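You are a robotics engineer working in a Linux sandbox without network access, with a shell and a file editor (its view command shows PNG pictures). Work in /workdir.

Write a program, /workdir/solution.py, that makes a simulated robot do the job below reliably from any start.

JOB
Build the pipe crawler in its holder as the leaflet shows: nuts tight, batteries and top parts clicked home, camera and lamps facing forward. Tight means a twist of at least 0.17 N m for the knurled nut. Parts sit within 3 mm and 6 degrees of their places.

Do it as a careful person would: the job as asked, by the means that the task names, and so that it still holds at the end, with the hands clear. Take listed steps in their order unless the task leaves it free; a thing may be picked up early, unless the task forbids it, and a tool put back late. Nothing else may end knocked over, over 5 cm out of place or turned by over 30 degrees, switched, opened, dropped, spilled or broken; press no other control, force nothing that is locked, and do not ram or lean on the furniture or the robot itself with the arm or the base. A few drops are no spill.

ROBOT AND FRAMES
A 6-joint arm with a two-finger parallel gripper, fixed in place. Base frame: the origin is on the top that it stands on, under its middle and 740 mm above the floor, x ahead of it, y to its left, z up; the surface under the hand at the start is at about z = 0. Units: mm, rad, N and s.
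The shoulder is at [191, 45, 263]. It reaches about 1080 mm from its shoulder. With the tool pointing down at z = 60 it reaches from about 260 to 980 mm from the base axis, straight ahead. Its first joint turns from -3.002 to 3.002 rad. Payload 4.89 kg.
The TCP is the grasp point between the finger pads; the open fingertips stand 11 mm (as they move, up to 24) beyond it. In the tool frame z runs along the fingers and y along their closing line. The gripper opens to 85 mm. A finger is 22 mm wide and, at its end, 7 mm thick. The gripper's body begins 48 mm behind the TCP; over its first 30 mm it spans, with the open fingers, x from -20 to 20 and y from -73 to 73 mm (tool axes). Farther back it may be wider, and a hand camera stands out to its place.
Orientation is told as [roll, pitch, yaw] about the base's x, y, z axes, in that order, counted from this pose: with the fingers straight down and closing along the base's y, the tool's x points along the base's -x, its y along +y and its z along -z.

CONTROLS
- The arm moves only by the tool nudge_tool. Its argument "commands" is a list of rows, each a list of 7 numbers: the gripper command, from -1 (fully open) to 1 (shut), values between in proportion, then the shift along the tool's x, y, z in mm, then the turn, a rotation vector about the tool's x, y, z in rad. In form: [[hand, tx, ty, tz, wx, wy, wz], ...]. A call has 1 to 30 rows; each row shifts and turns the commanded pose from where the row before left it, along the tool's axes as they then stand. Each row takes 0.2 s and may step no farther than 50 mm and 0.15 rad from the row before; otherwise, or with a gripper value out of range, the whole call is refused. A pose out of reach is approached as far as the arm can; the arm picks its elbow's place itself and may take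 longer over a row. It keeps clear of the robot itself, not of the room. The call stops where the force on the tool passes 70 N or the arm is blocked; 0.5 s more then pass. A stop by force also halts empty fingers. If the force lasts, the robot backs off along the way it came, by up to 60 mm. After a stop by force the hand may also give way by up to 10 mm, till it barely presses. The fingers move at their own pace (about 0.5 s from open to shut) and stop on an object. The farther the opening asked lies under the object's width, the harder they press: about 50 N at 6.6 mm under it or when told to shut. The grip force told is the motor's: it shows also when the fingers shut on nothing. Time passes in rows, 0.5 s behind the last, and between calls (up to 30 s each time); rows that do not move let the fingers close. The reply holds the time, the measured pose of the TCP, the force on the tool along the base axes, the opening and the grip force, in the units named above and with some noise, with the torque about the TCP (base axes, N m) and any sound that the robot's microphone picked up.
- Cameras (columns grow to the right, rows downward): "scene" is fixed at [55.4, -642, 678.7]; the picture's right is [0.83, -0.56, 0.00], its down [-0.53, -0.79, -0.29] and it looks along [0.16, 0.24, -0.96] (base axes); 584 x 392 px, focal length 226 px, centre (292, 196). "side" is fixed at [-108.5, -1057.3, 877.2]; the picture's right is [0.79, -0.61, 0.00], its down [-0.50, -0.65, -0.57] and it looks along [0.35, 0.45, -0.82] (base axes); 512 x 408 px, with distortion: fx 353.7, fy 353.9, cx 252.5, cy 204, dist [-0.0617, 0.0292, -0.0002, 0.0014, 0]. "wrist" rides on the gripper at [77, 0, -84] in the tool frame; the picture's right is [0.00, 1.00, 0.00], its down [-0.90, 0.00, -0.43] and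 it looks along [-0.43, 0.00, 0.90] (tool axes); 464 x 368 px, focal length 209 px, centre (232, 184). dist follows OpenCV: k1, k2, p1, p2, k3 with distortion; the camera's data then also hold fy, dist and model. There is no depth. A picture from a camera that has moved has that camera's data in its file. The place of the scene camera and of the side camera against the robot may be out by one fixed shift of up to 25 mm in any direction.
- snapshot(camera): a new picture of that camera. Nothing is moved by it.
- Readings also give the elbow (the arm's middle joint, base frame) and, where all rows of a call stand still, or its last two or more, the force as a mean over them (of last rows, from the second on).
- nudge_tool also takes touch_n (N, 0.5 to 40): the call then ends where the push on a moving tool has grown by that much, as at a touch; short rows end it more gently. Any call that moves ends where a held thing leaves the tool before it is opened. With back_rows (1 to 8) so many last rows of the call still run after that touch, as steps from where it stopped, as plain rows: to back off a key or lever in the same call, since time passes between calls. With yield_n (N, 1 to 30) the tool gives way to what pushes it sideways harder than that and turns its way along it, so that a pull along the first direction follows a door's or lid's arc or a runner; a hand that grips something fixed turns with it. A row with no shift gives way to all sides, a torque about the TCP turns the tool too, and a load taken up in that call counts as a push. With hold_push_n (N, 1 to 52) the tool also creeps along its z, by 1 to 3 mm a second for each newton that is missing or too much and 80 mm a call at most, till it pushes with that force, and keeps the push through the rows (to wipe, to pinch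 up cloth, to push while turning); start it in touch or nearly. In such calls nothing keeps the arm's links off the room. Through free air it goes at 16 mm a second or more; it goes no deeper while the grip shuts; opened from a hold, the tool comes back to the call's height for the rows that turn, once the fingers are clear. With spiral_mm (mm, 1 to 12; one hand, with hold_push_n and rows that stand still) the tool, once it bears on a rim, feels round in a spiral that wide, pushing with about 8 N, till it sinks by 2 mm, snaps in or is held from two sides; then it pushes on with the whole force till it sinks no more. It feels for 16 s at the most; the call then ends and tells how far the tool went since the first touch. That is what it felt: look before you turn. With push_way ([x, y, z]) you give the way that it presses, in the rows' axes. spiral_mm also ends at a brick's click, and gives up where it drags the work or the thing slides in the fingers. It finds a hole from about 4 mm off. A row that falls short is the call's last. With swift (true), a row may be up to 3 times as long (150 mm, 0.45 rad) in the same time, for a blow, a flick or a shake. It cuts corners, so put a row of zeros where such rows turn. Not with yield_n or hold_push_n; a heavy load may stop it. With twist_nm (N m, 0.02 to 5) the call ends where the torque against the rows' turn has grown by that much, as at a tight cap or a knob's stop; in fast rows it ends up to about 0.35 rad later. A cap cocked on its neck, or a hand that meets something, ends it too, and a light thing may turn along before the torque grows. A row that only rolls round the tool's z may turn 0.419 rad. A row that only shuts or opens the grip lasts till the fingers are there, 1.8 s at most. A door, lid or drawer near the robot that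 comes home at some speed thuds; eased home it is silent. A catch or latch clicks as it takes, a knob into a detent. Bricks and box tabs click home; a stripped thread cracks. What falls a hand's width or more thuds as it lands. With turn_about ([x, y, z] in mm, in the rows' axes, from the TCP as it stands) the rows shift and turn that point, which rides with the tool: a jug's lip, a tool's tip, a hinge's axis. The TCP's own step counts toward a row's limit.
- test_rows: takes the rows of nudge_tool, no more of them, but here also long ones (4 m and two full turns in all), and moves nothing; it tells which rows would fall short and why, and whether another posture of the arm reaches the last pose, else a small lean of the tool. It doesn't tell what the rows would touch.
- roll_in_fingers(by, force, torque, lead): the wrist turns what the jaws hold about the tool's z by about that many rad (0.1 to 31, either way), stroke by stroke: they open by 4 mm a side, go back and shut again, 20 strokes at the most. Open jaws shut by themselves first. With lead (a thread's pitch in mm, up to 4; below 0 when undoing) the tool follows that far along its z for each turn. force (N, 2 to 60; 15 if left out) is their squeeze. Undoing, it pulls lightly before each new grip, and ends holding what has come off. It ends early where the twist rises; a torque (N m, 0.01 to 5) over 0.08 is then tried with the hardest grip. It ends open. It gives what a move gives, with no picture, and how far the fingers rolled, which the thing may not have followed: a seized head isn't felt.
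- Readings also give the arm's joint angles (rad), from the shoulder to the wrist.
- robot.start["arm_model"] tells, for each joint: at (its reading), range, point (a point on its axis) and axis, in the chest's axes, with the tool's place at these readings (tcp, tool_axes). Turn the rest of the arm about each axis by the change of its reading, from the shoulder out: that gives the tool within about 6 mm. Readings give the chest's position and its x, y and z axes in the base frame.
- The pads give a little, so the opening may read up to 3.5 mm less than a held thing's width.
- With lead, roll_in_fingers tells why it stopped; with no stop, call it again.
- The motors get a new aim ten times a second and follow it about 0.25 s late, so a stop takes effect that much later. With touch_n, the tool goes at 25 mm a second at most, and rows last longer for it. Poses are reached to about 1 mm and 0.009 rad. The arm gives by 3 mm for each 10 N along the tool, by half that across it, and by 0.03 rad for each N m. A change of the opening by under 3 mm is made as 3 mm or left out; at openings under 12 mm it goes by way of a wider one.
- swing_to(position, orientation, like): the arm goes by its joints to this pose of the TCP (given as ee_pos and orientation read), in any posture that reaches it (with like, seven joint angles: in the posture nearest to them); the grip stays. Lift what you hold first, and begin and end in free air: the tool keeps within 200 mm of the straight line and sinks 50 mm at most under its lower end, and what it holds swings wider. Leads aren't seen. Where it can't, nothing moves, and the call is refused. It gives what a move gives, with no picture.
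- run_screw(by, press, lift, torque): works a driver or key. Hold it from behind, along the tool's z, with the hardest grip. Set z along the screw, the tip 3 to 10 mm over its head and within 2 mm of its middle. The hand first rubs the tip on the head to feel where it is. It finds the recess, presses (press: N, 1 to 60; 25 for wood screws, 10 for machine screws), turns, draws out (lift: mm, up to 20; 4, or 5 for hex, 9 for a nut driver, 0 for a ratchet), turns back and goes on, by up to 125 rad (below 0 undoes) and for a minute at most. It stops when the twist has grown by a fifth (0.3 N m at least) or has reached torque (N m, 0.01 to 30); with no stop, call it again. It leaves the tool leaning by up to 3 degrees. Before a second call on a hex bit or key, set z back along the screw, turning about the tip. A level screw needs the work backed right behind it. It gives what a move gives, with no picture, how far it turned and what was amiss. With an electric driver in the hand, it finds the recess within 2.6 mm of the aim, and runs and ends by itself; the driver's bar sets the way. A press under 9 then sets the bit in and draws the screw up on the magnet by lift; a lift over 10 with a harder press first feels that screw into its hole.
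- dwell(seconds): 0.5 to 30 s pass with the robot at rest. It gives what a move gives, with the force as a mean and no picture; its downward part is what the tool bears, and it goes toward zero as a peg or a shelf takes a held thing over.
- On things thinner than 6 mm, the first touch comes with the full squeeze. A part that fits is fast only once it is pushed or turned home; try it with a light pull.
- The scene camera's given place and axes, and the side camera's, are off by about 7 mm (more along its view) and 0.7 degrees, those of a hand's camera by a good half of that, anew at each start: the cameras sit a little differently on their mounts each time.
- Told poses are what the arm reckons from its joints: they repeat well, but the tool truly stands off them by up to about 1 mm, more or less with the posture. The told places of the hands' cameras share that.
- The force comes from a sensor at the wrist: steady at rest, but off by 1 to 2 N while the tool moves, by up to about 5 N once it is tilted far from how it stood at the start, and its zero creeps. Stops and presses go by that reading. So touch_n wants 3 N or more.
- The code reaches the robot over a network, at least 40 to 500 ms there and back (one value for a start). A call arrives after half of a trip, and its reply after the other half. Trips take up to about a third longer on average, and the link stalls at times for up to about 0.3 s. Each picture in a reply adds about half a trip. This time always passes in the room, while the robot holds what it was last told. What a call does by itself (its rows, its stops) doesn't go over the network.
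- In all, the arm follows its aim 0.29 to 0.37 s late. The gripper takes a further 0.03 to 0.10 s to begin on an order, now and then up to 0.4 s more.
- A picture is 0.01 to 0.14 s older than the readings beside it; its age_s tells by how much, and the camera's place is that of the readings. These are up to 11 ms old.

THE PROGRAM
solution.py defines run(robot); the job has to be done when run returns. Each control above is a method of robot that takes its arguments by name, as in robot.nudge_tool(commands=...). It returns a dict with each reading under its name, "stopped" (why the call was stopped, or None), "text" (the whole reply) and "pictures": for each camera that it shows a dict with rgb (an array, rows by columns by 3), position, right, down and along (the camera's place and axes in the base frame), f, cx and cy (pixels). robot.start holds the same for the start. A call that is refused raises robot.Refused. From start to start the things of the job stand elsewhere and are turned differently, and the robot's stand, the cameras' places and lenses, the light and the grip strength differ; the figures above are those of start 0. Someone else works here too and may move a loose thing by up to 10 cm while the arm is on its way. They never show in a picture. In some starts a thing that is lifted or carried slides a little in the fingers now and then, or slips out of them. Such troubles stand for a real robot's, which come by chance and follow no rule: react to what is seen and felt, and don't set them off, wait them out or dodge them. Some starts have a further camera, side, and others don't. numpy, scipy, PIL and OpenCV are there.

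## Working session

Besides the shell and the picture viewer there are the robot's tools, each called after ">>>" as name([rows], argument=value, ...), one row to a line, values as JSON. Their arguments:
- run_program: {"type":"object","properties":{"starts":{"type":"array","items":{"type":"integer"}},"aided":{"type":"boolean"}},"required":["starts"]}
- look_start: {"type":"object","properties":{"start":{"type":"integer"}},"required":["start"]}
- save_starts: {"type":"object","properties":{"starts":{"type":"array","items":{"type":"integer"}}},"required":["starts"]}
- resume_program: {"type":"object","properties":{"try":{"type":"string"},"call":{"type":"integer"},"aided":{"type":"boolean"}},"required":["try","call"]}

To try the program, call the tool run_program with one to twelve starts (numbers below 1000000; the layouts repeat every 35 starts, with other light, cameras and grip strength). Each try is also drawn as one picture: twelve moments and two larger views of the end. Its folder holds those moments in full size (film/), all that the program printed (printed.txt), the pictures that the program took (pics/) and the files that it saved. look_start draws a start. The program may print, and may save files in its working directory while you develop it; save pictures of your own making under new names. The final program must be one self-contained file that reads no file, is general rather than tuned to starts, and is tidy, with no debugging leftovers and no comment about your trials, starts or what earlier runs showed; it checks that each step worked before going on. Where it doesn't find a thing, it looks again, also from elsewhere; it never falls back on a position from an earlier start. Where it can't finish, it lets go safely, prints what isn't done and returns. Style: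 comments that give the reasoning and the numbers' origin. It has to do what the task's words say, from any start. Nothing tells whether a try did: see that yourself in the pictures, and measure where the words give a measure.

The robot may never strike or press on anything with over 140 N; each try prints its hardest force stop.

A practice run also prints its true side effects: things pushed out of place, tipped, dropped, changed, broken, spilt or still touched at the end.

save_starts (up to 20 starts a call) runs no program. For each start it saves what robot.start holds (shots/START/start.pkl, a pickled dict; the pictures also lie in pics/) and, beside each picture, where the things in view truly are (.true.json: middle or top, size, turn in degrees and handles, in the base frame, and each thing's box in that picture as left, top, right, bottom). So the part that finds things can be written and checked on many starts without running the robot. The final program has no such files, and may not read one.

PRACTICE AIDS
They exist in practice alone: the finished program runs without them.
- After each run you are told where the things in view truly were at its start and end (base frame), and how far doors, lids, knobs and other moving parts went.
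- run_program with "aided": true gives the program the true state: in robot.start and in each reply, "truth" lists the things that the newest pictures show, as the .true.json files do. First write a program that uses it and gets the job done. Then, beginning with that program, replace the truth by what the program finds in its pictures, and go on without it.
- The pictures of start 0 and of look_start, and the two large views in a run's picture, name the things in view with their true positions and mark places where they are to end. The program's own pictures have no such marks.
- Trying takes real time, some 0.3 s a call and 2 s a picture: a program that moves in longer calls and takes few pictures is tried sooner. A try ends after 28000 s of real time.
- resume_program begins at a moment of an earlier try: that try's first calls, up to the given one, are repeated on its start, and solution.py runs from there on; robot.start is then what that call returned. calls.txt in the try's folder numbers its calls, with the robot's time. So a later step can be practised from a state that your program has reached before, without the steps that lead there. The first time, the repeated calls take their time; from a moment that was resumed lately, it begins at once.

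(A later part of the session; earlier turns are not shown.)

View /workdir/dev/view404.png

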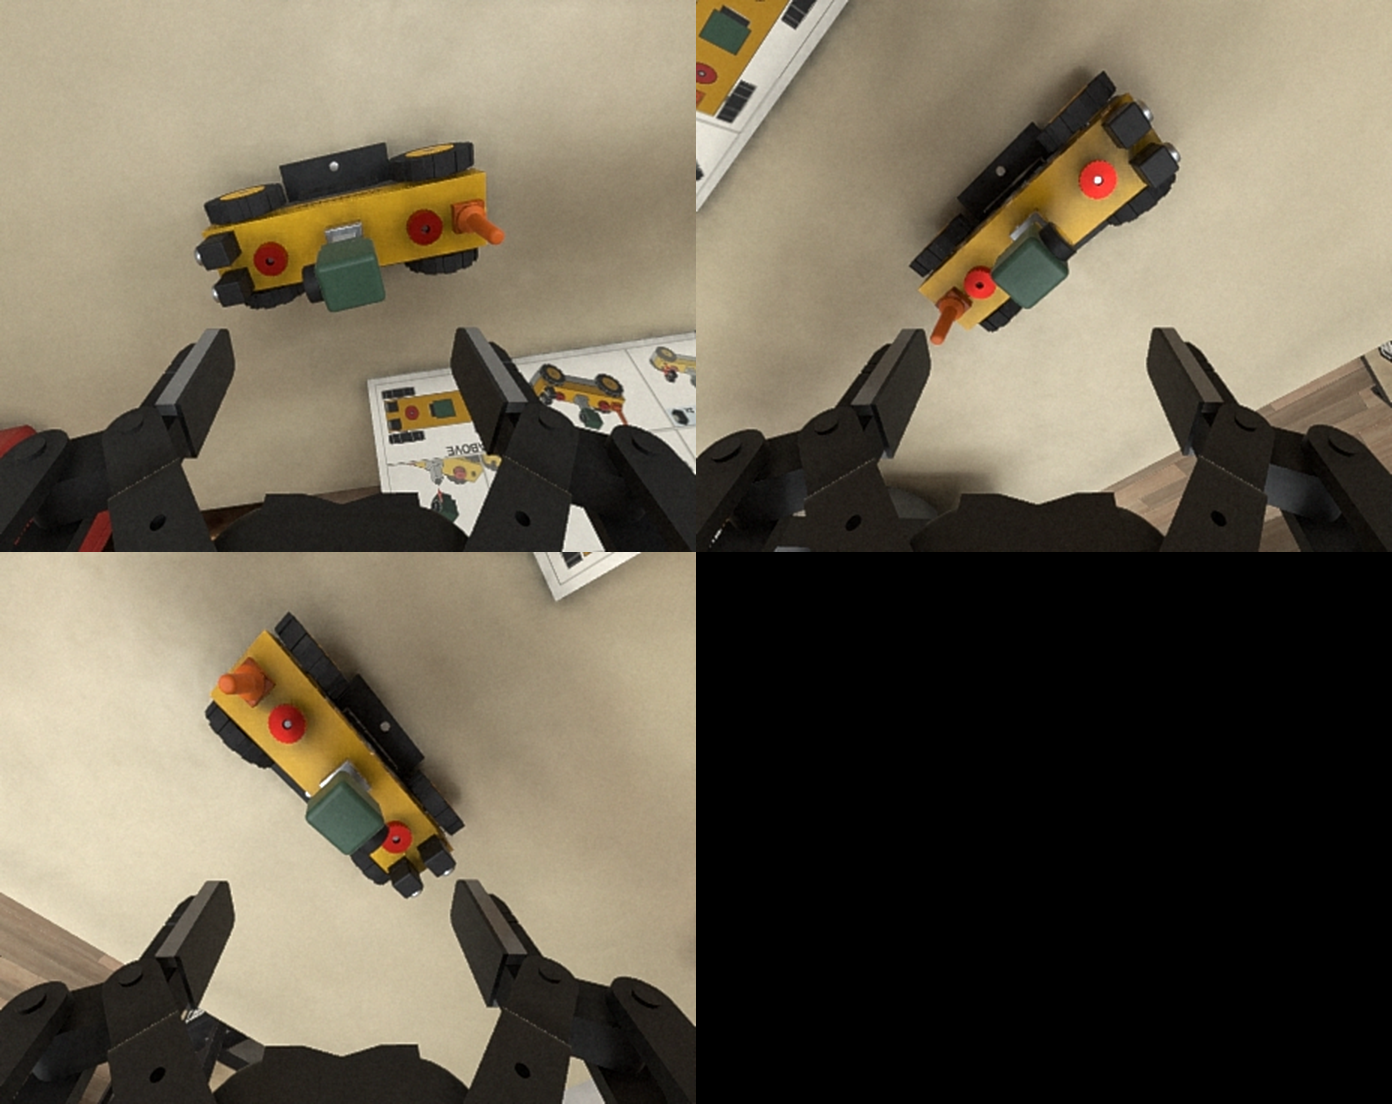

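>>> run_program(starts=[412,413,414,415,416,417,418,419,420,421,422,423])

```text
start 412: the program ran to its end; ended at 1285 s after 370 calls; force stops 0; side effects: none; picture: runs/031_start412/film.png
truly, at the start (base frame, mm): wheel axle middle [484.0, -34.0, 33.0], turned -125.0 degrees; wheel axle middle [632.0, -65.0, 33.0], turned -109.0 degrees; gear motor middle [489.0, 113.0, 19.0], turned -50.0 degrees; crawler cover middle [926.0, -321.0, 18.0], turned -37.0 degrees; battery pack middle [711.0, -132.0, 12.0], turned -61.0 degrees; knurled nut middle [853.0, -546.0, 8.0], turned -49.0 degrees; battery pack middle [802.0, -178.0, 12.0], turned -73.0 degrees; knurled nut middle [962.0, -460.0, 8.0], turned -129.0 degrees; camera mast middle [763.0, -537.0, 12.0], turned -174.0 degrees; camera head middle [517.0, -351.0, 16.0], turned 44.0 degrees; head lamp middle [613.0, -484.0, 10.0], turned -25.0 degrees; head lamp middle [877.0, -445.0, 10.0], turned 168.0 degrees; stub antenna middle [705.0, -409.0, 8.0], turned 147.0 degrees; crawler hull middle [629.0, -247.0, 52.0], turned -45.0 degrees
truly, at the end (base frame, mm): wheel axle middle [686.0, -303.0, 38.0], turned 135.0 degrees; wheel axle middle [573.0, -192.0, 38.0], turned 136.0 degrees; gear motor middle [630.0, -248.0, 46.0], turned -44.0 degrees; crawler cover middle [630.0, -248.0, 61.0], turned -45.0 degrees; battery pack middle [603.0, -222.0, 46.0], turned -44.0 degrees; knurled nut middle [587.0, -206.0, 78.0], turned -103.0 degrees; battery pack middle [656.0, -274.0, 46.0], turned -45.0 degrees; knurled nut middle [673.0, -290.0, 78.0], turned 171.0 degrees; camera mast middle [630.0, -248.0, 95.0], turned -45.0 degrees; camera head middle [632.0, -250.0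, 131.0], turned -45.0 degrees; head lamp middle [687.0, -327.0, 85.0], turned -44.0 degrees; head lamp middle [710.0, -305.0, 85.0], turned -46.0 degrees; stub antenna middle [563.0, -182.0, 99.0], turned -45.0 degrees; crawler hull middle [630.0, -248.0, 52.0], turned -44.0 degrees; crawler leaflet middle [767.0, 65.0, 133.0], turned -43.0 degrees
the crawler is built

start 413: the program ran to its end; ended at 1370 s after 382 calls; force stops 0; side effects: none; picture: runs/031_start413/film.png
truly, at the start (base frame, mm): wheel axle middle [483.0, -410.0, 33.0], turned 105.0 degrees; wheel axle middle [318.0, -22.0, 33.0], turned 84.0 degrees; gear motor middle [565.0, -118.0, 19.0], turned 123.0 degrees; crawler cover middle [760.0, -159.0, 18.0], turned 45.0 degrees; battery pack middle [464.0, -118.0, 12.0], turned -114.0 degrees; knurled nut middle [636.0, -418.0, 8.0], turned -78.0 degrees; battery pack middle [462.0, -29.0, 12.0], turned 21.0 degrees; knurled nut middle [680.0, -446.0, 8.0], turned 120.0 degrees; camera mast middle [657.0, -520.0, 12.0], turned 108.0 degrees; camera head middle [800.0, -452.0, 16.0], turned 81.0 degrees; head lamp middle [572.0, -517.0, 10.0], turned 35.0 degrees; head lamp middle [608.0, -472.0, 10.0], turned 80.0 degrees; stub antenna middle [621.0, -632.0, 8.0], turned -162.0 degrees; crawler leaflet middle [552.0, 134.0, 133.0], turned -48.0 degrees; crawler hull middle [559.0, -247.0, 52.0], turned -45.0 degrees
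truly, at the end (base frame, mm): wheel axle middle [503.0, -192.0, 38.0], turned 135.0 degrees; wheel axle middle [615.0, -303.0, 38.0], turned 136.0 degrees; gear motor middle [559.0, -247.0, 46.0], turned 135.0 degrees; crawler cover middle [560.0, -248.0, 61.0], turned -46.0 degrees; battery pack middle [533.0, -221.0, 46.0], turned -44.0 degrees; knurled nut middle [517.0, -205.0, 78.0], turned -46.0 degrees; battery pack middle [586.0, -273.0, 46.0], turned -45.0 degrees; knurled nut middle [602.0, -290.0, 78.0], turned 131.0 degrees; camera mast middle [560.0, -248.0, 95.0], turned -46.0 degrees; camera head middle [561.0, -249.0, 131.0], turned -46.0 degrees; head lamp middle [638.0, -305.0, 85.0], turned -46.0 degrees; head lamp middle [615.0, -327.0, 85.0], turned -45.0 degrees; stub antenna middle [494.0, -180.0, 99.0], turned -45.0 degrees; crawler hull middle [559.0, -247.0, 52.0], turned -45.0 degrees; crawler leaflet middle [552.0, 134.0, 133.0], turned -48.0 degrees
head lamp: the fingers missed it
the crawler is built

start 414: the program ran to its end; ended at 1991 s after 519 calls; force stops 0; side effects: none; picture: runs/031_start414/film.png
truly, at the start (base frame, mm): wheel axle middle [351.0, 60.0, 33.0], turned 66.0 degrees; wheel axle middle [312.0, -264.0, 33.0], turned 175.0 degrees; gear motor middle [503.0, -90.0, 19.0], turned -160.0 degrees; crawler cover middle [799.0, -204.0, 18.0], turned -106.0 degrees; battery pack middle [494.0, -361.0, 12.0], turned -96.0 degrees; knurled nut middle [639.0, -382.0, 8.0], turned -146.0 degrees; battery pack middle [598.0, -125.0, 12.0], turned -105.0 degrees; knurled nut middle [658.0, -437.0, 8.0], turned -173.0 degrees; camera mast middle [650.0, -708.0, 12.0], turned -129.0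 degrees; camera head middle [765.0, -527.0, 16.0], turned 56.0 degrees; head lamp middle [813.0, -392.0, 10.0], turned 104.0 degrees; head lamp middle [840.0, -627.0, 10.0], turned 66.0 degrees; stub antenna middle [885.0, -414.0, 8.0], turned 109.0 degrees; crawler hull middle [559.0, -247.0, 52.0], turned -45.0 degrees
truly, at the end (base frame, mm): wheel axle middle [615.0, -302.0, 38.0], turned -45.0 degrees; wheel axle middle [503.0, -191.0, 38.0], turned 135.0 degrees; gear motor middle [559.0, -247.0, 46.0], turned -44.0 degrees; crawler cover middle [559.0, -246.0, 61.0], turned -44.0 degrees; battery pack middle [585.0, -273.0, 46.0], turned -45.0 degrees; knurled nut middle [515.0, -205.0, 78.0], turned 163.0 degrees; battery pack middle [532.0, -221.0, 46.0], turned -44.0 degrees; knurled nut middle [601.0, -289.0, 78.0], turned 153.0 degrees; camera mast middle [559.0, -246.0, 95.0], turned 46.0 degrees; camera head middle [560.0, -248.0, 131.0], turned -44.0 degrees; head lamp middle [616.0, -325.0, 85.0], turned -44.0 degrees; head lamp middle [639.0, -302.0, 85.0], turned -44.0 degrees; stub antenna middle [491.0, -181.0, 99.0], turned -135.0 degrees; crawler hull middle [558.0, -247.0, 52.0], turned -44.0 degrees; crawler leaflet middle [629.0, 98.0, 133.0], turned -42.0 degrees
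wheel axle: the fingers missed it
knurled nut: it slipped from the grip
camera mast: it slipped from the grip
camera mast: it slipped from the grip
camera head: it slipped from the grip
head lamp: it does not go in
the crawler is built

start 415: the program ran to its end; ended at 1525 s after 394 calls; force stops 0; side effects: none; picture: runs/031_start415/film.png
truly, at the start (base frame, mm): wheel axle middle [486.0, -220.0, 33.0], turned 52.0 degrees; wheel axle middle [349.0, -23.0, 33.0], turned -6.0 degrees; gear motor middle [442.0, -123.0, 19.0], turned -173.0 degrees; crawler cover middle [850.0, -218.0, 18.0], turned -43.0 degrees; battery pack middle [520.0, 55.0, 12.0], turned -140.0 degrees; knurled nut middle [909.0, -430.0, 8.0], turned 70.0 degrees; battery pack middle [460.0, -331.0, 12.0], turned -5.0 degrees; knurled nut middle [809.0, -486.0, 8.0], turned 132.0 degrees; camera mast middle [704.0, -435.0, 12.0], turned 73.0 degrees; camera head middle [961.0, -380.0, 16.0], turned 136.0 degrees; head lamp middle [751.0, -579.0, 10.0], turned -112.0 degrees; head lamp middle [724.0, -636.0, 10.0], turned -104.0 degrees; stub antenna middle [556.0, -370.0, 8.0], turned 37.0 degrees; crawler leaflet middle [674.0, 121.0, 133.0], turned -50.0 degrees; crawler hull middle [629.0, -247.0, 52.0], turned -45.0 degrees
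truly, at the end (base frame, mm): wheel axle middle [574.0, -192.0, 38.0], turned 135.0 degrees; wheel axle middle [686.0, -303.0, 38.0], turned -44.0 degrees; gear motor middle [629.0, -248.0, 46.0], turned -45.0 degrees; crawler cover middle [628.0, -248.0, 61.0], turned -45.0 degrees; battery pack middle [656.0, -274.0, 46.0], turned 135.0 degrees; knurled nut middle [672.0, -291.0, 78.0], turned 18.0 degrees; battery pack middle [603.0, -222.0, 46.0], turned -45.0 degrees; knurled nut middle [587.0, -205.0, 78.0], turned 128.0 degrees; camera mast middle [628.0, -248.0, 95.0], turned -45.0 degrees; camera head middle [630.0, -250.0, 131.0], turned -45.0 degrees; head lamp middle [684.0, -327.0, 85.0], turned -43.0 degrees; head lamp middle [707.0, -305.0, 85.0], turned -45.0 degrees; stub antenna middle [562.0, -181.0, 99.0], turned -135.0 degrees; crawler hull middle [629.0, -248.0, 52.0], turned -45.0 degrees; crawler leaflet middle [674.0, 121.0, 133.0], turned -50.0 degrees
battery pack: the fingers missed it
the crawler is built

start 416: the program ran to its end; ended at 1391 s after 380 calls; force stops 0; side effects: none; picture: runs/031_start416/film.png
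truly, at the start (base frame, mm): wheel axle middle [445.0, -331.0, 33.0], turned 45.0 degrees; wheel axle middle [149.0, -325.0, 33.0], turned -59.0 degrees; gear motor middle [348.0, -296.0, 19.0], turned -30.0 degrees; crawler cover middle [782.0, -516.0, 18.0], turned 77.0 degrees; battery pack middle [602.0, -467.0, 12.0], turned 60.0 degrees; knurled nut middle [498.0, -668.0, 8.0], turned -25.0 degrees; battery pack middle [249.0, -578.0, 12.0], turned 143.0 degrees; knurled nut middle [548.0, -425.0, 8.0], turned 83.0 degrees; camera mast middle [390.0, -572.0, 12.0], turned 86.0 degrees; camera head middle [355.0, -511.0, 17.0], turned -57.0 degrees; head lamp middle [444.0, -871.0, 10.0], turned -158.0 degrees; head lamp middle [713.0, -690.0, 10.0], turned -135.0 degrees; stub antenna middle [553.0, -755.0, 8.0], turned 175.0 degrees; crawler leaflet middle [502.0, -148.0, 133.0], turned -44.0 degrees
truly, at the end (base frame, mm): wheel axle middle [473.0, -514.0, 38.0], turned 135.0 degrees; wheel axle middle [360.0, -404.0, 38.0], turned -45.0 degrees; gear motor middle [417.0, -459.0, 46.0], turned -45.0 degrees; crawler cover middle [418.0, -459.0, 61.0], turned -45.0 degrees; battery pack middle [444.0, -485.0, 46.0], turned -45.0 degrees; knurled nut middle [460.0, -501.0, 78.0], turned -36.0 degrees; battery pack middle [391.0, -433.0, 46.0], turned 135.0 degrees; knurled nut middle [374.0, -417.0, 78.0], turned 55.0 degrees; camera mast middle [418.0, -459.0, 95.0], turned -135.0 degrees; camera head middle [420.0, -461.0, 131.0], turned -45.0 degrees; head lamp middle [498.0, -515.0, 85.0], turned -45.0 degrees; head lamp middle [475.0, -538.0, 85.0], turned -45.0 degrees; stub antenna middle [351.0, -393.0, 99.0], turned -45.0 degrees; crawler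 hull middle [417.0, -459.0, 52.0], turned -45.0 degrees; crawler leaflet middle [502.0, -148.0, 133.0], turned -44.0 degrees
the crawler is built

start 417: the program ran to its end; ended at 1589 s after 489 calls; force stops 0; side effects: none; picture: runs/031_start417/film.png
truly, at the start (base frame, mm): wheel axle middle [368.0, -219.0, 33.0], turned 159.0 degrees; wheel axle middle [363.0, -9.0, 33.0], turned -30.0 degrees; gear motor middle [523.0, -30.0, 19.0], turned -60.0 degrees; crawler cover middle [904.0, -312.0, 18.0], turned -40.0 degrees; battery pack middle [479.0, -342.0, 12.0], turned -171.0 degrees; knurled nut middle [495.0, -461.0, 8.0], turned 63.0 degrees; battery pack middle [600.0, -403.0, 12.0], turned 44.0 degrees; knurled nut middle [762.0, -428.0, 8.0], turned -149.0 degrees; camera mast middle [744.0, -297.0, 12.0], turned 126.0 degrees; camera head middle [837.0, -615.0, 16.0], turned -21.0 degrees; head lamp middle [580.0, -556.0, 10.0], turned 138.0 degrees; head lamp middle [756.0, -162.0, 10.0], turned -111.0 degrees; stub antenna middle [738.0, -583.0, 8.0], turned -53.0 degrees
truly, at the end (base frame, mm): wheel axle middle [539.0, -228.0, 38.0], turned 135.0 degrees; wheel axle middle [650.0, -340.0, 38.0], turned -45.0 degrees; gear motor middle [595.0, -283.0, 46.0], turned -45.0 degrees; crawler cover middle [595.0, -284.0, 61.0], turned -45.0 degrees; battery pack middle [569.0, -257.0, 46.0], turned -45.0 degrees; knurled nut middle [552.0, -240.0, 78.0], turned 103.0 degrees; battery pack middle [621.0, -309.0, 46.0], turned 135.0 degrees; knurled nut middle [637.0, -325.0, 78.0], turned -174.0 degrees; camera mast middle [595.0, -284.0, 95.0], turned -45.0 degrees; camera head middle [597.0, -285.0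, 132.0], turned -42.0 degrees; head lamp middle [652.0, -363.0, 85.0], turned -45.0 degrees; head lamp middle [674.0, -340.0, 85.0], turned -45.0 degrees; stub antenna middle [528.0, -217.0, 99.0], turned 136.0 degrees; crawler hull middle [595.0, -283.0, 52.0], turned -45.0 degrees; crawler leaflet middle [662.0, 94.0, 133.0], turned -43.0 degrees
gear motor: it slipped from the grip
battery pack: it slipped from the grip
battery pack: it slipped from the grip
knurled nut: it slipped from the grip
camera head: it does not go in
the crawler is built

start 418: the program ran to its end; ended at 1503 s after 437 calls; force stops 0; side effects: none; picture: runs/031_start418/film.png
truly, at the start (base frame, mm): wheel axle middle [169.0, -366.0, 33.0], turned 161.0 degrees; wheel axle middle [321.0, -474.0, 33.0], turned -159.0 degrees; gear motor middle [269.0, -209.0, 19.0], turned -161.0 degrees; crawler cover middle [786.0, -564.0, 18.0], turned 46.0 degrees; battery pack middle [432.0, -573.0, 12.0], turned 135.0 degrees; knurled nut middle [516.0, -750.0, 8.0], turned -111.0 degrees; battery pack middle [458.0, -189.0, 12.0], turned -146.0 degrees; knurled nut middle [552.0, -524.0, 8.0], turned 135.0 degrees; camera mast middle [807.0, -710.0, 12.0], turned -57.0 degrees; camera head middle [694.0, -417.0, 16.0], turned 98.0 degrees; head lamp middle [412.0, -701.0, 10.0], turned -153.0 degrees; head lamp middle [596.0, -330.0, 10.0], turned 71.0 degrees; stub antenna middle [634.0, -468.0, 8.0], turned 37.0 degrees; crawler leaflet middle [549.0, -38.0, 133.0], turned -47.0 degrees; sanding block middle [325.0, 269.0, 15.0], turned -33.0 degrees
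truly, at the end (base frame, mm): wheel axle middle [545.0, -443.0, 38.0], turned 137.0 degrees; wheel axle middle [431.0, -333.0, 38.0], turned -44.0 degrees; gear motor middle [488.0, -389.0, 46.0], turned 136.0 degrees; crawler cover middle [488.0, -388.0, 61.0], turned -45.0 degrees; battery pack middle [514.0, -414.0, 46.0], turned -44.0 degrees; knurled nut middle [531.0, -430.0, 78.0], turned -82.0 degrees; battery pack middle [461.0, -363.0, 46.0], turned -44.0 degrees; knurled nut middle [445.0, -347.0, 78.0], turned 66.0 degrees; camera mast middle [488.0, -388.0, 95.0], turned -135.0 degrees; camera head middle [489.0, -390.0, 131.0], turned -45.0 degrees; head lamp middle [567.0, -445.0, 85.0], turned -46.0 degrees; head lamp middle [544.0, -467.0, 85.0], turned -45.0 degrees; stub antenna middle [421.0, -322.0, 99.0], turned -45.0 degrees; crawler hull middle [488.0, -389.0, 52.0], turned -44.0 degrees; crawler leaflet middle [549.0, -38.0, 133.0], turned -47.0 degrees
knurled nut: it slipped from the grip
knurled nut: it slipped from the grip
the crawler is built

start 419: the program ran to its end; ended at 1267 s after 372 calls; force stops 0; side effects: none; picture: runs/031_start419/film.png
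truly, at the start (base frame, mm): wheel axle middle [499.0, -442.0, 33.0], turned -59.0 degrees; wheel axle middle [248.0, -159.0, 33.0], turned 57.0 degrees; gear motor middle [580.0, -96.0, 19.0], turned 113.0 degrees; crawler cover middle [878.0, -344.0, 18.0], turned -60.0 degrees; battery pack middle [666.0, -145.0, 12.0], turned 25.0 degrees; knurled nut middle [708.0, -658.0, 8.0], turned 31.0 degrees; battery pack middle [419.0, -16.0, 12.0], turned 136.0 degrees; knurled nut middle [685.0, -249.0, 8.0], turned -96.0 degrees; camera mast middle [748.0, -382.0, 12.0], turned -70.0 degrees; camera head middle [700.0, -465.0, 16.0], turned -139.0 degrees; head lamp middle [792.0, -556.0, 10.0], turned 171.0 degrees; head lamp middle [614.0, -441.0, 10.0], turned 96.0 degrees; stub antenna middle [869.0, -652.0, 8.0], turned -19.0 degrees
truly, at the end (base frame, mm): wheel axle middle [503.0, -192.0, 38.0], turned -45.0 degrees; wheel axle middle [615.0, -303.0, 38.0], turned 135.0 degrees; gear motor middle [559.0, -248.0, 46.0], turned 135.0 degrees; crawler cover middle [559.0, -247.0, 61.0], turned -45.0 degrees; battery pack middle [533.0, -221.0, 46.0], turned -46.0 degrees; knurled nut middle [601.0, -290.0, 78.0], turned 39.0 degrees; battery pack middle [585.0, -274.0, 46.0], turned 134.0 degrees; knurled nut middle [517.0, -205.0, 78.0], turned 130.0 degrees; camera mast middle [559.0, -247.0, 95.0], turned -45.0 degrees; camera head middle [561.0, -249.0, 131.0], turned -46.0 degrees; head lamp middle [638.0, -304.0, 85.0], turned -45.0 degrees; head lamp middle [616.0, -326.0, 85.0], turned -45.0 degrees; stub antenna middle [492.0, -181.0, 99.0], turned -44.0 degrees; crawler hull middle [559.0, -248.0, 52.0], turned -45.0 degrees; crawler leaflet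 middle [719.0, 11.0, 133.0], turned -42.0 degrees
the crawler is built

start 420: the program ran to its end; ended at 1538 s after 442 calls; force stops 0; side effects: none; picture: runs/031_start420/film.png
truly, at the start (base frame, mm): wheel axle middle [282.0, -315.0, 33.0], turned -26.0 degrees; wheel axle middle [280.0, -129.0, 33.0], turned -43.0 degrees; gear motor middle [404.0, -204.0, 19.0], turned -112.0 degrees; crawler cover middle [442.0, -757.0, 18.0], turned 70.0 degrees; battery pack middle [162.0, -249.0, 12.0], turned 12.0 degrees; knurled nut middle [256.0, -716.0, 8.0], turned -70.0 degrees; battery pack middle [398.0, -365.0, 12.0], turned -35.0 degrees; knurled nut middle [206.0, -747.0, 8.0], turned 58.0 degrees; camera mast middle [296.0, -809.0, 12.0], turned -97.0 degrees; camera head middle [186.0, -633.0, 16.0], turned 47.0 degrees; head lamp middle [391.0, -500.0, 10.0], turned -178.0 degrees; head lamp middle [376.0, -590.0, 10.0], turned 89.0 degrees; stub antenna middle [80.0, -965.0, 8.0], turned 138.0 degrees; crawler hull middle [270.0, -520.0, 52.0], turned -90.0 degrees
truly, at the end (base frame, mm): wheel axle middle [270.0, -441.0, 38.0], turned -90.0 degrees; wheel axle middle [270.0, -600.0, 38.0], turned -90.0 degrees; gear motor middle [270.0, -520.0, 46.0], turned -90.0 degrees; crawler cover middle [269.0, -519.0, 61.0], turned -90.0 degrees; knurled nut middle [270.0, -460.0, 78.0], turned -82.0 degrees; battery pack middle [270.0, -483.0, 46.0], turned -90.0 degrees; knurled nut middle [270.0, -580.0, 78.0], turned 38.0 degrees; camera mast middle [269.0, -519.0, 95.0], turned -91.0 degrees; camera head middle [269.0, -522.0, 131.0], turned -90.0 degrees; head lamp middle [285.0, -615.0, 85.0], turned -90.0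 degrees; head lamp middle [253.0, -615.0, 85.0], turned -91.0 degrees; stub antenna middle [270.0, -425.0, 99.0], turned 90.0 degrees; crawler hull middle [270.0, -520.0, 52.0], turned -90.0 degrees; crawler leaflet middle [565.0, -300.0, 133.0], turned -88.0 degrees
wheel axle: the fingers missed it
camera head: it slipped from the grip
antenna: it slipped from the grip
the crawler is built

start 421: the program ran to its end; ended at 1396 s after 364 calls; force stops 0; side effects: none; picture: runs/031_start421/film.png
truly, at the start (base frame, mm): wheel axle middle [473.0, -435.0, 33.0], turned -21.0 degrees; wheel axle middle [454.0, -98.0, 33.0], turned 135.0 degrees; gear motor middle [488.0, -11.0, 19.0], turned -33.0 degrees; crawler cover middle [625.0, -534.0, 18.0], turned -139.0 degrees; battery pack middle [315.0, -80.0, 12.0], turned 158.0 degrees; knurled nut middle [726.0, -530.0, 8.0], turned -65.0 degrees; battery pack middle [473.0, -284.0, 12.0], turned -24.0 degrees; knurled nut middle [759.0, -575.0, 8.0], turned 49.0 degrees; camera mast middle [893.0, -544.0, 12.0], turned -94.0 degrees; camera head middle [778.0, -394.0, 16.0], turned -47.0 degrees; head lamp middle [709.0, -224.0, 10.0], turned -178.0 degrees; head lamp middle [762.0, -670.0, 10.0], turned 75.0 degrees; stub antenna middle [888.0, -271.0, 8.0], turned 154.0 degrees; crawler hull middle [594.0, -283.0, 52.0], turned -45.0 degrees; crawler leaflet middle [648.0, 34.0, 133.0], turned -45.0 degrees
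truly, at the end (base frame, mm): wheel axle middle [651.0, -339.0, 38.0], turned -44.0 degrees; wheel axle middle [539.0, -227.0, 38.0], turned 136.0 degrees; gear motor middle [594.0, -283.0, 46.0], turned -44.0 degrees; crawler cover middle [594.0, -282.0, 61.0], turned -44.0 degrees; battery pack middle [620.0, -309.0, 46.0], turned 135.0 degrees; knurled nut middle [551.0, -241.0, 78.0], turned -80.0 degrees; battery pack middle [568.0, -257.0, 46.0], turned -44.0 degrees; knurled nut middle [637.0, -325.0, 78.0], turned 35.0 degrees; camera mast middle [594.0, -282.0, 95.0], turned -44.0 degrees; camera head middle [596.0, -284.0, 131.0], turned -44.0 degrees; head lamp middle [652.0, -360.0, 85.0], turned -44.0 degrees; head lamp middle [674.0, -338.0, 85.0], turned -44.0 degrees; stub antenna middle [527.0, -217.0, 99.0], turned -44.0 degrees; crawler hull middle [594.0, -283.0, 52.0], turned -44.0 degrees; crawler leaflet middle [648.0, 34.0, 133.0], turned -45.0 degrees
the crawler is built

start 422: the program ran to its end; ended at 1380 s after 388 calls; force stops 0; side effects: none; picture: runs/031_start422/film.png
truly, at the start (base frame, mm): wheel axle middle [398.0, -18.0, 33.0], turned -37.0 degrees; wheel axle middle [241.0, -120.0, 33.0], turned -20.0 degrees; gear motor middle [563.0, -128.0, 19.0], turned -83.0 degrees; crawler cover middle [847.0, 42.0, 18.0], turned 89.0 degrees; battery pack middle [430.0, -205.0, 12.0], turned -33.0 degrees; knurled nut middle [560.0, 56.0, 8.0], turned 48.0 degrees; battery pack middle [469.0, 103.0, 12.0], turned -69.0 degrees; knurled nut middle [516.0, -255.0, 8.0], turned 159.0 degrees; camera mast middle [995.0, 2.0, 12.0], turned 42.0 degrees; camera head middle [884.0, -289.0, 16.0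], turned -28.0 degrees; head lamp middle [945.0, -134.0, 10.0], turned -102.0 degrees; head lamp middle [696.0, -144.0, 10.0], turned -9.0 degrees; stub antenna middle [789.0, -269.0, 8.0], turned 55.0 degrees; crawler leaflet middle [387.0, 264.0, 133.0], turned -1.0 degrees; crawler hull middle [620.0, -30.0, 52.0], turned 0.0 degrees
truly, at the end (base frame, mm): wheel axle middle [540.0, -32.0, 38.0], turned 1.0 degrees; wheel axle middle [699.0, -30.0, 38.0], turned 1.0 degrees; gear motor middle [620.0, -30.0, 46.0], turned -179.0 degrees; crawler cover middle [619.0, -30.0, 61.0], turned 0.0 degrees; battery pack middle [657.0, -30.0, 46.0], turned 1.0 degrees; knurled nut middle [560.0, -30.0, 78.0], turned 61.0 degrees; battery pack middle [583.0, -30.0, 46.0], turned 1.0 degrees; knurled nut middle [680.0, -29.0, 78.0], turned 146.0 degrees; camera mast middle [619.0, -30.0, 95.0], turned -90.0 degrees; camera head middle [622.0, -30.0, 131.0], turned 0.0 degrees; head lamp middle [715.0, -14.0, 85.0], turned 0.0 degrees; head lamp middle [715.0, -46.0, 85.0], turned 0.0 degrees; stub antenna middle [525.0, -30.0, 99.0], turned 0.0 degrees; crawler hull middle [620.0, -30.0, 52.0], turned 1.0 degrees; crawler leaflet middle [387.0, 264.0, 133.0], turned -1.0 degrees
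the crawler is built

start 423: the program ran to its end; ended at 1256 s after 366 calls; force stops 0; side effects: none; picture: runs/031_start423/film.png
truly, at the start (base frame, mm): wheel axle middle [617.0, -94.0, 33.0], turned -113.0 degrees; wheel axle middle [350.0, 40.0, 33.0], turned -144.0 degrees; gear motor middle [488.0, 129.0, 19.0], turned 90.0 degrees; crawler cover middle [716.0, -397.0, 18.0], turned -140.0 degrees; battery pack middle [257.0, -57.0, 12.0], turned -25.0 degrees; knurled nut middle [418.0, -125.0, 8.0], turned 115.0 degrees; battery pack middle [353.0, 153.0, 12.0], turned 3.0 degrees; knurled nut middle [524.0, -567.0, 8.0], turned 5.0 degrees; camera mast middle [384.0, -238.0, 12.0], turned -25.0 degrees; camera head middle [796.0, -484.0, 16.0], turned 89.0 degrees; head lamp middle [889.0, -189.0, 10.0], turned -80.0 degrees; head lamp middle [504.0, -314.0, 10.0], turned 57.0 degrees; stub antenna middle [475.0, -264.0, 8.0], turned 15.0 degrees; crawler leaflet middle [633.0, 186.0, 133.0], turned -45.0 degrees; crawler hull middle [559.0, -177.0, 52.0], turned -45.0 degrees; sanding block middle [396.0, 481.0, 15.0], turned -33.0 degrees
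truly, at the end (base frame, mm): wheel axle middle [501.0, -121.0, 38.0], turned -45.0 degrees; wheel axle middle [614.0, -233.0, 38.0], turned 135.0 degrees; gear motor middle [558.0, -178.0, 46.0], turned 135.0 degrees; crawler cover middle [557.0, -177.0, 61.0], turned -45.0 degrees; battery pack middle [532.0, -151.0, 46.0], turned -45.0 degrees; knurled nut middle [516.0, -135.0, 78.0], turned 42.0 degrees; battery pack middle [584.0, -203.0, 46.0], turned -45.0 degrees; knurled nut middle [601.0, -220.0, 78.0], turned 8.0 degrees; camera mast middle [557.0, -177.0, 95.0], turned 135.0 degrees; camera head middle [559.0, -179.0, 131.0], turned -45.0 degrees; head lamp middle [636.0, -234.0, 85.0], turned -45.0 degrees; head lamp middle [614.0, -256.0, 85.0], turned -45.0 degrees; stub antenna middle [491.0, -111.0, 99.0], turned -45.0 degrees; crawler hull middle [558.0, -177.0, 52.0], turned -45.0 degrees; crawler leaflet middle [633.0, 186.0, 133.0], turned -45.0 degrees
the crawler is built
```

```bash
cd /workdir; sed -n 1238,1360p solution.py
```

```text
def paced(poses, step=46.0):
    """One pose for each row, along the line through these poses, with a gentle start and end."""
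    marks = np.cumsum([0] + [max(distance(a, b) / step, angle_between(a, b) / 0.14, 1e-9)
                             for a, b in zip(poses, poses[1:])])
    for count in itertools.count(1):
        sizes = np.minimum(1, 0.4 * np.minimum(np.arange(count) + 1, count - np.arange(count)))
        if sizes.sum() >= marks[-1]:
            break
    places = np.interp(np.cumsum(sizes) / sizes.sum() * marks[-1], marks, np.arange(len(poses)))
    legs = np.minimum(places.astype(int), len(poses) - 2)
    return [blend(poses[leg], poses[leg + 1], place - leg) for leg, place in zip(legs, places)]


class Hand:
    """Moves the tool along poses, and keeps the newest readings."""

    def __init__(self, robot):
        self.robot = robot
        self.opening, self.aim = 85.0, None
        self.held = 0.0     # the gap at which the fingers took hold of what they carry
        self.snaps = 0      # how many catches have been heard
        self.tare = 0.0     # what the force sensor read for z when the hand was last in free air
        self.read(robot.start)

    def read(self, reply):
        self.reply, self.gap, self.stopped = reply, reply["finger_gap"], reply["stopped"] or ""
        self.snaps += any(line.startswith("heard") and "snap" in line for line in reply["text"].splitlines())
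        self.joints = np.delete(reply["joint angles"], 2)       # the third of the seven is idle
        self.pose = shift(*reply["ee_pos"])
        self.pose[:3, :3] = Rotation.from_euler("xyz", reply["orientation"]).as_matrix() * (-1, 1, -1)
        # Rows count from the robot's aim, which it does not tell. What was last asked for and what
        # it reads are each within half a millimetre of that; their mean is nearer still.
        near = self.aim is not None and distance(self.aim, self.pose) < 1.5 and (
            angle_between(self.aim, self.pose) < 0.012)
        self.aim = blend(self.aim, self.pose, 0.5) if near else self.pose

    def call(self, control, **arguments):
        try:
            self.read(control(**arguments))
        except self.robot.Refused as refusal:
            self.aim = self.pose
            raise Setback(f"the robot refused: {refusal}") from refusal
        if "blocked" in self.stopped:
            raise Setback(self.stopped)
        # The pads' give accounts for 3.5 mm at most.
        if self.held and (self.gap < self.held - 4 or "left the tool" in self.stopped):
            self.held = 0.0
            raise Setback("it slipped from the grip")

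    def rows(self, poses, **options):
        """Runs one row for each pose; tells whether nothing stopped it."""
        for first in range(0, len(poses), 30):
            steps = [inverse(a) @ b for a, b in itertools.pairwise([self.aim, *poses[first:first + 30]])]
            self.aim = poses[first + len(steps) - 1]
            self.call(self.robot.nudge_tool, **options, commands=[
                [1 - self.opening / 42.5, *step[:3, 3].tolist(), *turn_vector(step).tolist()] for step in steps])
            if self.stopped:
                return False
        return True

    def go(self, *poses, step=46.0):
        """Through free air. The still row at the end lets the arm catch up before a picture."""
        goal = poses[-1]
        if self.rows(paced([self.aim, *poses], step) + [goal]) and distance(self.pose, goal) > 3:
            self.rows(paced([self.aim, goal], step) + [goal])       # it set out under load, and so off its aim
        if self.stopped or distance(self.pose, goal) > 8:
            raise Setback(f"the arm did not get there ({self.stopped})")
        self.tare = self.reply["contact_force"][2]

    def feel(self, *poses, force=8, step=5.0):
        """Slowly, ready to stop at a touch; tells whether it did."""
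        return not self.rows(paced([self.aim, *poses], step), touch_n=force)

    def touch(self, pose):
        """As lightly as the sensor allows, and so slowly that the late stop adds only a few N."""
        return self.feel(pose, force=4, step=1.5)

    def grip(self, opening):
        self.held, self.opening = 0.0, float(np.clip(opening, 0, 85))
        self.rows([self.aim])

    def clasp(self):
        """Shuts the fingers; tells whether something is between them."""
        self.grip(0)
        self.held = self.gap * (self.gap > 4)
        return self.held > 0

    def press(self, force, seconds=1.0, **options):
        """Pushes along the tool with this force, and eases off till little more than the sensor's error is left."""
        if self.rows([self.aim] * round(seconds / 0.2), hold_push_n=force, **options):
            for _ in range(3):
                # The robot's aim lies beyond the tool by what the arm has given.
                self.aim = self.pose @ shift(*-GIVE * (self.reply["contact_force"] @ self.pose[:3, :3]))
                self.rows(paced([self.aim, self.pose], 10))
                if self.reply["contact_force"][2] - self.tare < 6:
                    break

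    def holds_fast(self):
        """A light pull. A part that is fast takes one end of the crawler along, which weighs 2.5 N or more."""
        start, raised = self.aim, shift(z=5) @ self.aim
        self.rows(paced([start, raised], 2) + [raised] * 3)
        pull = self.tare - self.reply["contact_force"][2]
        self.touch(start)
        return pull > 1.7

    def roll(self, **arguments):
        """Turns what is between the fingers, which open for each new stroke."""
        self.held = 0.0
        self.call(self.robot.roll_in_fingers, **arguments)

    def above(self, pose):
        return self.pose[2, 3] - pose[2, 3]

    def withdraw(self):
        self.go(*corridor(self.pose)[1::-1], step=25)
# -------------------------------------------------------------------------------- looking round

# Places in the hull's frame, in a ring: from 230 mm above them the camera covers the work area twice.
RING = [(-135, 130), (-380, 130), (-380, -160), (-135, -160), (135, -160), (380, -160), (380, 130), (135, 130)]
PART_HEIGHT = 55    # of the antenna when it stands; only the wheels are a little higher


def calibrated(guess, views):
```

```bash
cd /workdir; sed -n 1602,1910p solution.py
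```

```text
class Builder(Lookout):
    """Takes the parts to their seats, step by step."""

    # ---------------------------------------------------------------------- taking and leaving

    def approach(self, part, next_move):
        """Goes to the stand-off for the part's next move, till a look from there bears it out."""
        least = LIKELY
        for looks in range(1, 9):
            if part.pose is None:
                self.find(part)
                least = FAINT
            move = next_move()
            if move is None:
                return None
            start, goal = [pose @ move.grasp.tool for pose in (move.source, move.target)]
            try:
                self.plan.route(self.arm.solve(corridor(start)[0]), self.arm.solve(corridor(goal)[0]),
                                move.grasp.width, load_balls(part.shape, move.grasp), part)
                self.travel(corridor(start)[0])
            except Setback:
                self.plan.barred.append(start)
                continue
            planned = part.pose
            if move.lodged:
                return move
            # The margin grows, or looks from two sides might overrule each other for ever.
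            if not self.locate(part, least, looks * SCATTER):
                part.lose(part.middle)
                continue
            source = part.pose @ inverse(planned) @ move.source
            if (distance(source, move.source) < 15 and angle_between(source, move.source) < 0.3
                    and self.plan.passable(part, source, move.grasp, 1.5, -np.inf)):
                return move._replace(source=source)
        raise Setback("no look bears out where it is")

    def take(self, move):
        hand, (top, low, end) = self.hand, corridor(move.source @ move.grasp.tool)
        hand.opening = move.grasp.opening
        self.plan.barred.append(end)        # till it has worked out
        blocked = hand.feel(top, low, end) and distance(hand.pose, end) > 3
        # The pads give by up to 3.5 mm; any other gap means other faces or a corner between them.
        if blocked or not hand.clasp() or not -3.5 < hand.gap - move.grasp.width < 4 + move.grasp.play:
            hand.grip(move.grasp.opening)
            raise Setback("something is in the way" if blocked else "the fingers missed it")
        self.plan.barred.pop()
        if not move.lodged:
            hand.withdraw()

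    def carry(self, part, move):
        """Takes the part to the stand-off over its target; gives the move as a look from there corrects it.

        The part may have slid down in the fingers on the way, and the crawler in its holder.
        """
        self.travel(corridor(move.target @ move.grasp.tool)[0], part, move.grasp)
        views, held = [self.look()], self.hand.pose @ inverse(move.grasp.tool)
        search = Search(views, self.plan.things(part), on_bench=False)
        scores = [search.likeness(Thing(part.shape, shift(z=-slid) @ held), views, count=900)[0] for slid in range(20)]
        if max(scores) > max(LIKELY, max(scores[:SLIDE // 2]) + SCATTER):
            held = shift(z=-np.argmax(scores)) @ held
            move = move._replace(grasp=move.grasp._replace(tool=inverse(held) @ self.hand.pose))
        if move.seat is None:
            return move
        in_crawler = inverse(self.crawler.pose) @ move.target
        self.measure_crawler(views, [Thing(part.shape, held)])
        return move._replace(target=self.crawler.pose @ in_crawler)

    def let_go(self, opening):
        self.hand.grip(opening)
        self.hand.withdraw()

    def set_down(self, part, move):
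        hand, end = self.hand, move.target @ move.grasp.tool
        self.plan.barred.append(end)        # till it has worked out
        if hand.feel(corridor(end)[1], shift(z=SLIDE + 2) @ end):
            raise Setback("the spot is not free")
        hand.touch(shift(z=-SLIDE - 2) @ end)
        self.plan.barred.pop()
        self.let_go(min(move.grasp.opening, hand.gap + 16))
        part.pose = move.target

    def rake(self, part, move):
        hand, (top, low, start) = self.hand, corridor(move.source @ move.grasp.tool)
        hand.grip(move.grasp.opening)
        self.plan.barred.append(start)      # no second go, should the part be left behind
        if hand.feel(top, low, start) or hand.feel(move.target @ move.grasp.tool):
            raise Setback("something is in the way")
        hand.withdraw()
        part.lose(hand.pose[:3, 3])         # it may have turned, or slid off to one side

    def recover(self, part, move):
        """Ends with the hand empty and clear, and the part's pose in doubt."""
        hand = self.hand
        for _ in range(3):
            with contextlib.suppress(Setback):
                holding = hand.opening == 0 and hand.clasp()
                part.lose(hand.pose[:3, 3])
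                hand.withdraw()
                if not holding:
                    return
                landing = next(self.plan.landings(part, move.source, move.grasp, move.target[2, :3]), None)
                if landing:
                    self.set_down(part, self.carry(part, landing))
                    part.lose(part.middle)
                    return
        self.put_away()

    def put_away(self):
        """Lowers whatever is in the fingers till it bears, lets go and draws back."""
        hand = self.hand
        with contextlib.suppress(Setback):
            if hand.opening == 0 and hand.clasp():
                hand.feel(shift(z=-hand.pose[2, 3]) @ hand.pose)
        with contextlib.suppress(Setback):
            self.let_go(hand.gap + 12)

    # --------------------------------------------------------------------------------- fitting

    def measure_crawler(self, views, others=()):
        """Takes its pose from the cover once that is on, else from the hull: each has 1 mm of play."""
        pieces = self.plan.pieces()
        base = next((piece for piece in pieces if piece.shape is COVER), Thing(HULL, self.crawler.pose))
        expected, others = base.pose, [*others, *[piece for piece in pieces if piece is not base]]
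        if fit(base, views, IN_HOLDER, others, reaches=(3, 2, 1.5)) > 0.5 and distance(base.pose, expected) < 3:
            self.crawler.pose = base.pose @ inverse(expected) @ self.crawler.pose

    def lower_in(self, end):
        """Tells whether the hand got all the way down. A push gets past a chamfer, a spiral past a rim."""
        hand = self.hand
        if hand.above(end) > 1:
            hand.press(10, 1 + hand.above(end) / 16)        # it creeps at 16 mm a second
        for spiral in SPIRALS:
            if hand.above(end) > SLIDE / 2:
                hand.press(12, spiral_mm=spiral)
        if hand.above(end) > SLIDE:
            raise Setback("it does not go in")
        return hand.above(end) < 1.5

    def click_in(self, end, entry, snaps):
        """Tells whether the catch was heard. The part is not let go of before it is engaged."""
        hand = self.hand
        for spiral in SPIRALS:
            if hand.snaps == snaps:
                hand.press(CLICK_FORCE, spiral_mm=spiral)
        if hand.snaps == snaps:
            # One that is held at a slant slides off to the side; more force would only wedge it.
            engaged = hand.above(end) < entry - 2 and np.linalg.norm((hand.pose - end)[:2, 3]) < SPIRALS[-1]
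            if not (engaged or hand.holds_fast()):
                raise Setback("it does not go in")
            hand.press(CLICK_FORCE + 2, 2)
        return hand.snaps > snaps

    def press_level(self, part):
        """Presses on the part's top with the shut fingertips: a catch may take at a slant, and keep it."""
        hand = self.hand
        top = part.pose @ shift(z=part.shape.high[2] + fingertip(0))
        over = frame(hand.pose[:3, 1], -Z, top[:3, 3] + 15 * Z)
        hand.grip(0)
        hand.go(over, step=25)
        if hand.touch(shift(z=-20) @ over):
            hand.press(LEVEL_FORCE, 2)
        hand.withdraw()
        hand.grip(85)

    def screw_on(self, end, entry, again):
        """Tells whether the nut came tight. One that has been tried before is first backed off."""
        hand = self.hand
        if again:
            hand.roll(by=-4 * np.pi, force=40, lead=-NUT_LEAD)
            came_off = "come off" in hand.stopped
            if not hand.clasp() or came_off:
                raise Setback("its thread has not taken")
        # A nut drops 5 mm over the stud before its thread takes; till then it would fall off.
        on_stud = max(entry, hand.above(end)) - 3
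        for spiral in SPIRALS:
            hand.press(8, spiral_mm=spiral)
            if hand.above(end) < on_stud:
                break
        else:
            raise Setback("it does not go on the stud")
        for _ in range(4):      # a call makes some three turns, and the stud has room for ten
            hand.roll(by=31, force=15, torque=NUT_TORQUE, lead=NUT_LEAD)
            if hand.stopped:
                break
        return "torque" in hand.stopped

    def in_seat(self, part, views, others):
        """Whether the views show the part within the job's 3 mm and 6 degrees, and 1 mm for the camera."""
        seen = Thing(part.shape, part.pose)
        return (fit(seen, views, IN_SEAT, others) > 0.45
                and distance(seen.pose, part.pose) < 4 and part.kind.askew(seen.pose, part.pose) < 6 * DEG)

    def check_seat(self, part):
        """Tells whether it shows in its seat; if not, it has most likely stuck on the way in, still upright."""
        search = self.search_for(part, self.look_round(part.middle, 100, 2))
        if self.in_seat(part, search.views, search.others):
            return True
        poses = [shift(z=part.kind.entry / 2) @ part.pose @ turn((x, y, 0))
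                 for x, y in itertools.product((0, -12 * DEG, 12 * DEG), repeat=2)]
        stuck = search.best(part.shape, poses, part.kind.entry / 2 + 5, 2.5, ANYHOW)
        if stuck.score < LIKELY:
            raise Setback("it is not in its seat")
        print(f"{part.kind.name}: it has stuck short of its seat")
        part.pose = stuck.pose
        return False

    def fit_in(self, part, move):
        hand, kind, snaps = self.hand, part.kind, self.hand.snaps
        end = move.target @ move.grasp.tool
        if not move.lodged and hand.feel(shift(z=kind.entry + SLIDE + 2) @ end):
            raise Setback("something is in the way over its seat")
        hand.touch(shift(z=-SLIDE / 2) @ end)
        if kind.joint == "weight":
            home = self.lower_in(end)
        elif kind.joint == "click":
            # One that takes the full force in silence at the second go, too, may have been home already.
            home = self.click_in(end, kind.entry, snaps) or (move.lodged and hand.holds_fast())
        else:
            home = self.screw_on(end, kind.entry, move.lodged)
        part.pose = move.target
        # A catch proves the place; so does a second go, at which the part can't have slid in the grip.
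        proven = home and (kind.joint == "click" or move.lodged)
        if proven:
            self.plan.fix(part, move.seat)
        self.let_go(move.grasp.width + 8)
        if proven and kind is HEADS:        # it alone has no broad base under it
            self.press_level(part)
        if not proven and self.check_seat(part) and (home or kind.joint == "weight"):
            self.plan.fix(part, move.seat)

    # ------------------------------------------------------------------------------- the steps

    def attempt(self, part, next_move):
        """Makes the part's next move, or recovers from trying to. Tells whether there was one."""
        move = None
        try:
            move = self.approach(part, next_move)
            if move is None:
                return False
            if move.raked:
                self.rake(part, move)
            else:
                self.take(move)
                move = move if move.lodged else self.carry(part, move)
                (self.set_down if move.seat is None else self.fit_in)(part, move)
        except Setback as setback:
            print(f"{part.kind.name}: {setback}")
            if move is not None:
                self.recover(part, move)
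        return True

    def move_aside(self, part):
        """Tells whether there was a way to. Where the part has got to must be known, to keep clear of it."""
        moved = self.attempt(part, lambda: self.plan.move_aside(part))
        if part.pose is None:
            self.find(part)
        return moved

    def make_room(self, axle):
        """The wheels reach out past the hull, so what lies there has to go before an axle comes."""
        for part in self.plan.loose * 3:
            if part is not axle and part.pose is not None and self.plan.hemmed_in(part):
                self.move_aside(part)

    def install(self, kind, seat):
        def trouble(part):
            if part.pose is None:
                return 1e4
            return 1e3 * turns_needed(kind.settled(part.pose)) + distance(part.pose, self.crawler.pose @ seat)

        part = min((part for part in self.plan.loose if part.kind is kind), key=trouble)
        for _ in range(14):
            if kind is AXLES:
                self.make_room(part)
            if not self.attempt(part, lambda: self.plan.next_move(part, seat)):
                # No way to take it: a neighbour goes, else it is looked at anew; and what failed
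                # before gets another chance.
                if not any(self.move_aside(other) for other in self.plan.neighbours(part)):
                    part.lose(part.middle)
                self.plan.barred.clear()
            if part not in self.plan.loose:
                return
        raise Impasse(f"giving up on the {kind.name}")

    def inspect(self):
        """A last look at the finished crawler. Motor and batteries are covered, and the head vouches for the mast."""
        views = self.look_round(self.work + COVER_TOP * Z, 150, 3)
        self.measure_crawler(views)
        hull, pieces = Thing(HULL_IN_HOLDER, self.crawler.pose), self.plan.pieces()
        for piece in pieces:
            others = [hull, *[other for other in pieces if other is not piece]]
            if piece.kind not in (MOTORS, BATTERIES, MASTS) and not self.in_seat(piece, views, others):
                print(f"the {piece.kind.name} may have shifted in its seat")

    def build(self):
        self.survey()
        for kind, seat in STEPS:
            self.install(kind, seat)
        self.inspect()


def run(robot):
    builder = Builder(robot)
    try:
        builder.build()
        print("the crawler is built")
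    except Exception as reason:     # whatever ends the job, the hand has to let go safely
        builder.put_away()
        print(f"{reason}; not fitted:", ", ".join(kind.name for kind, _ in STEPS[len(builder.plan.fitted):]))
```

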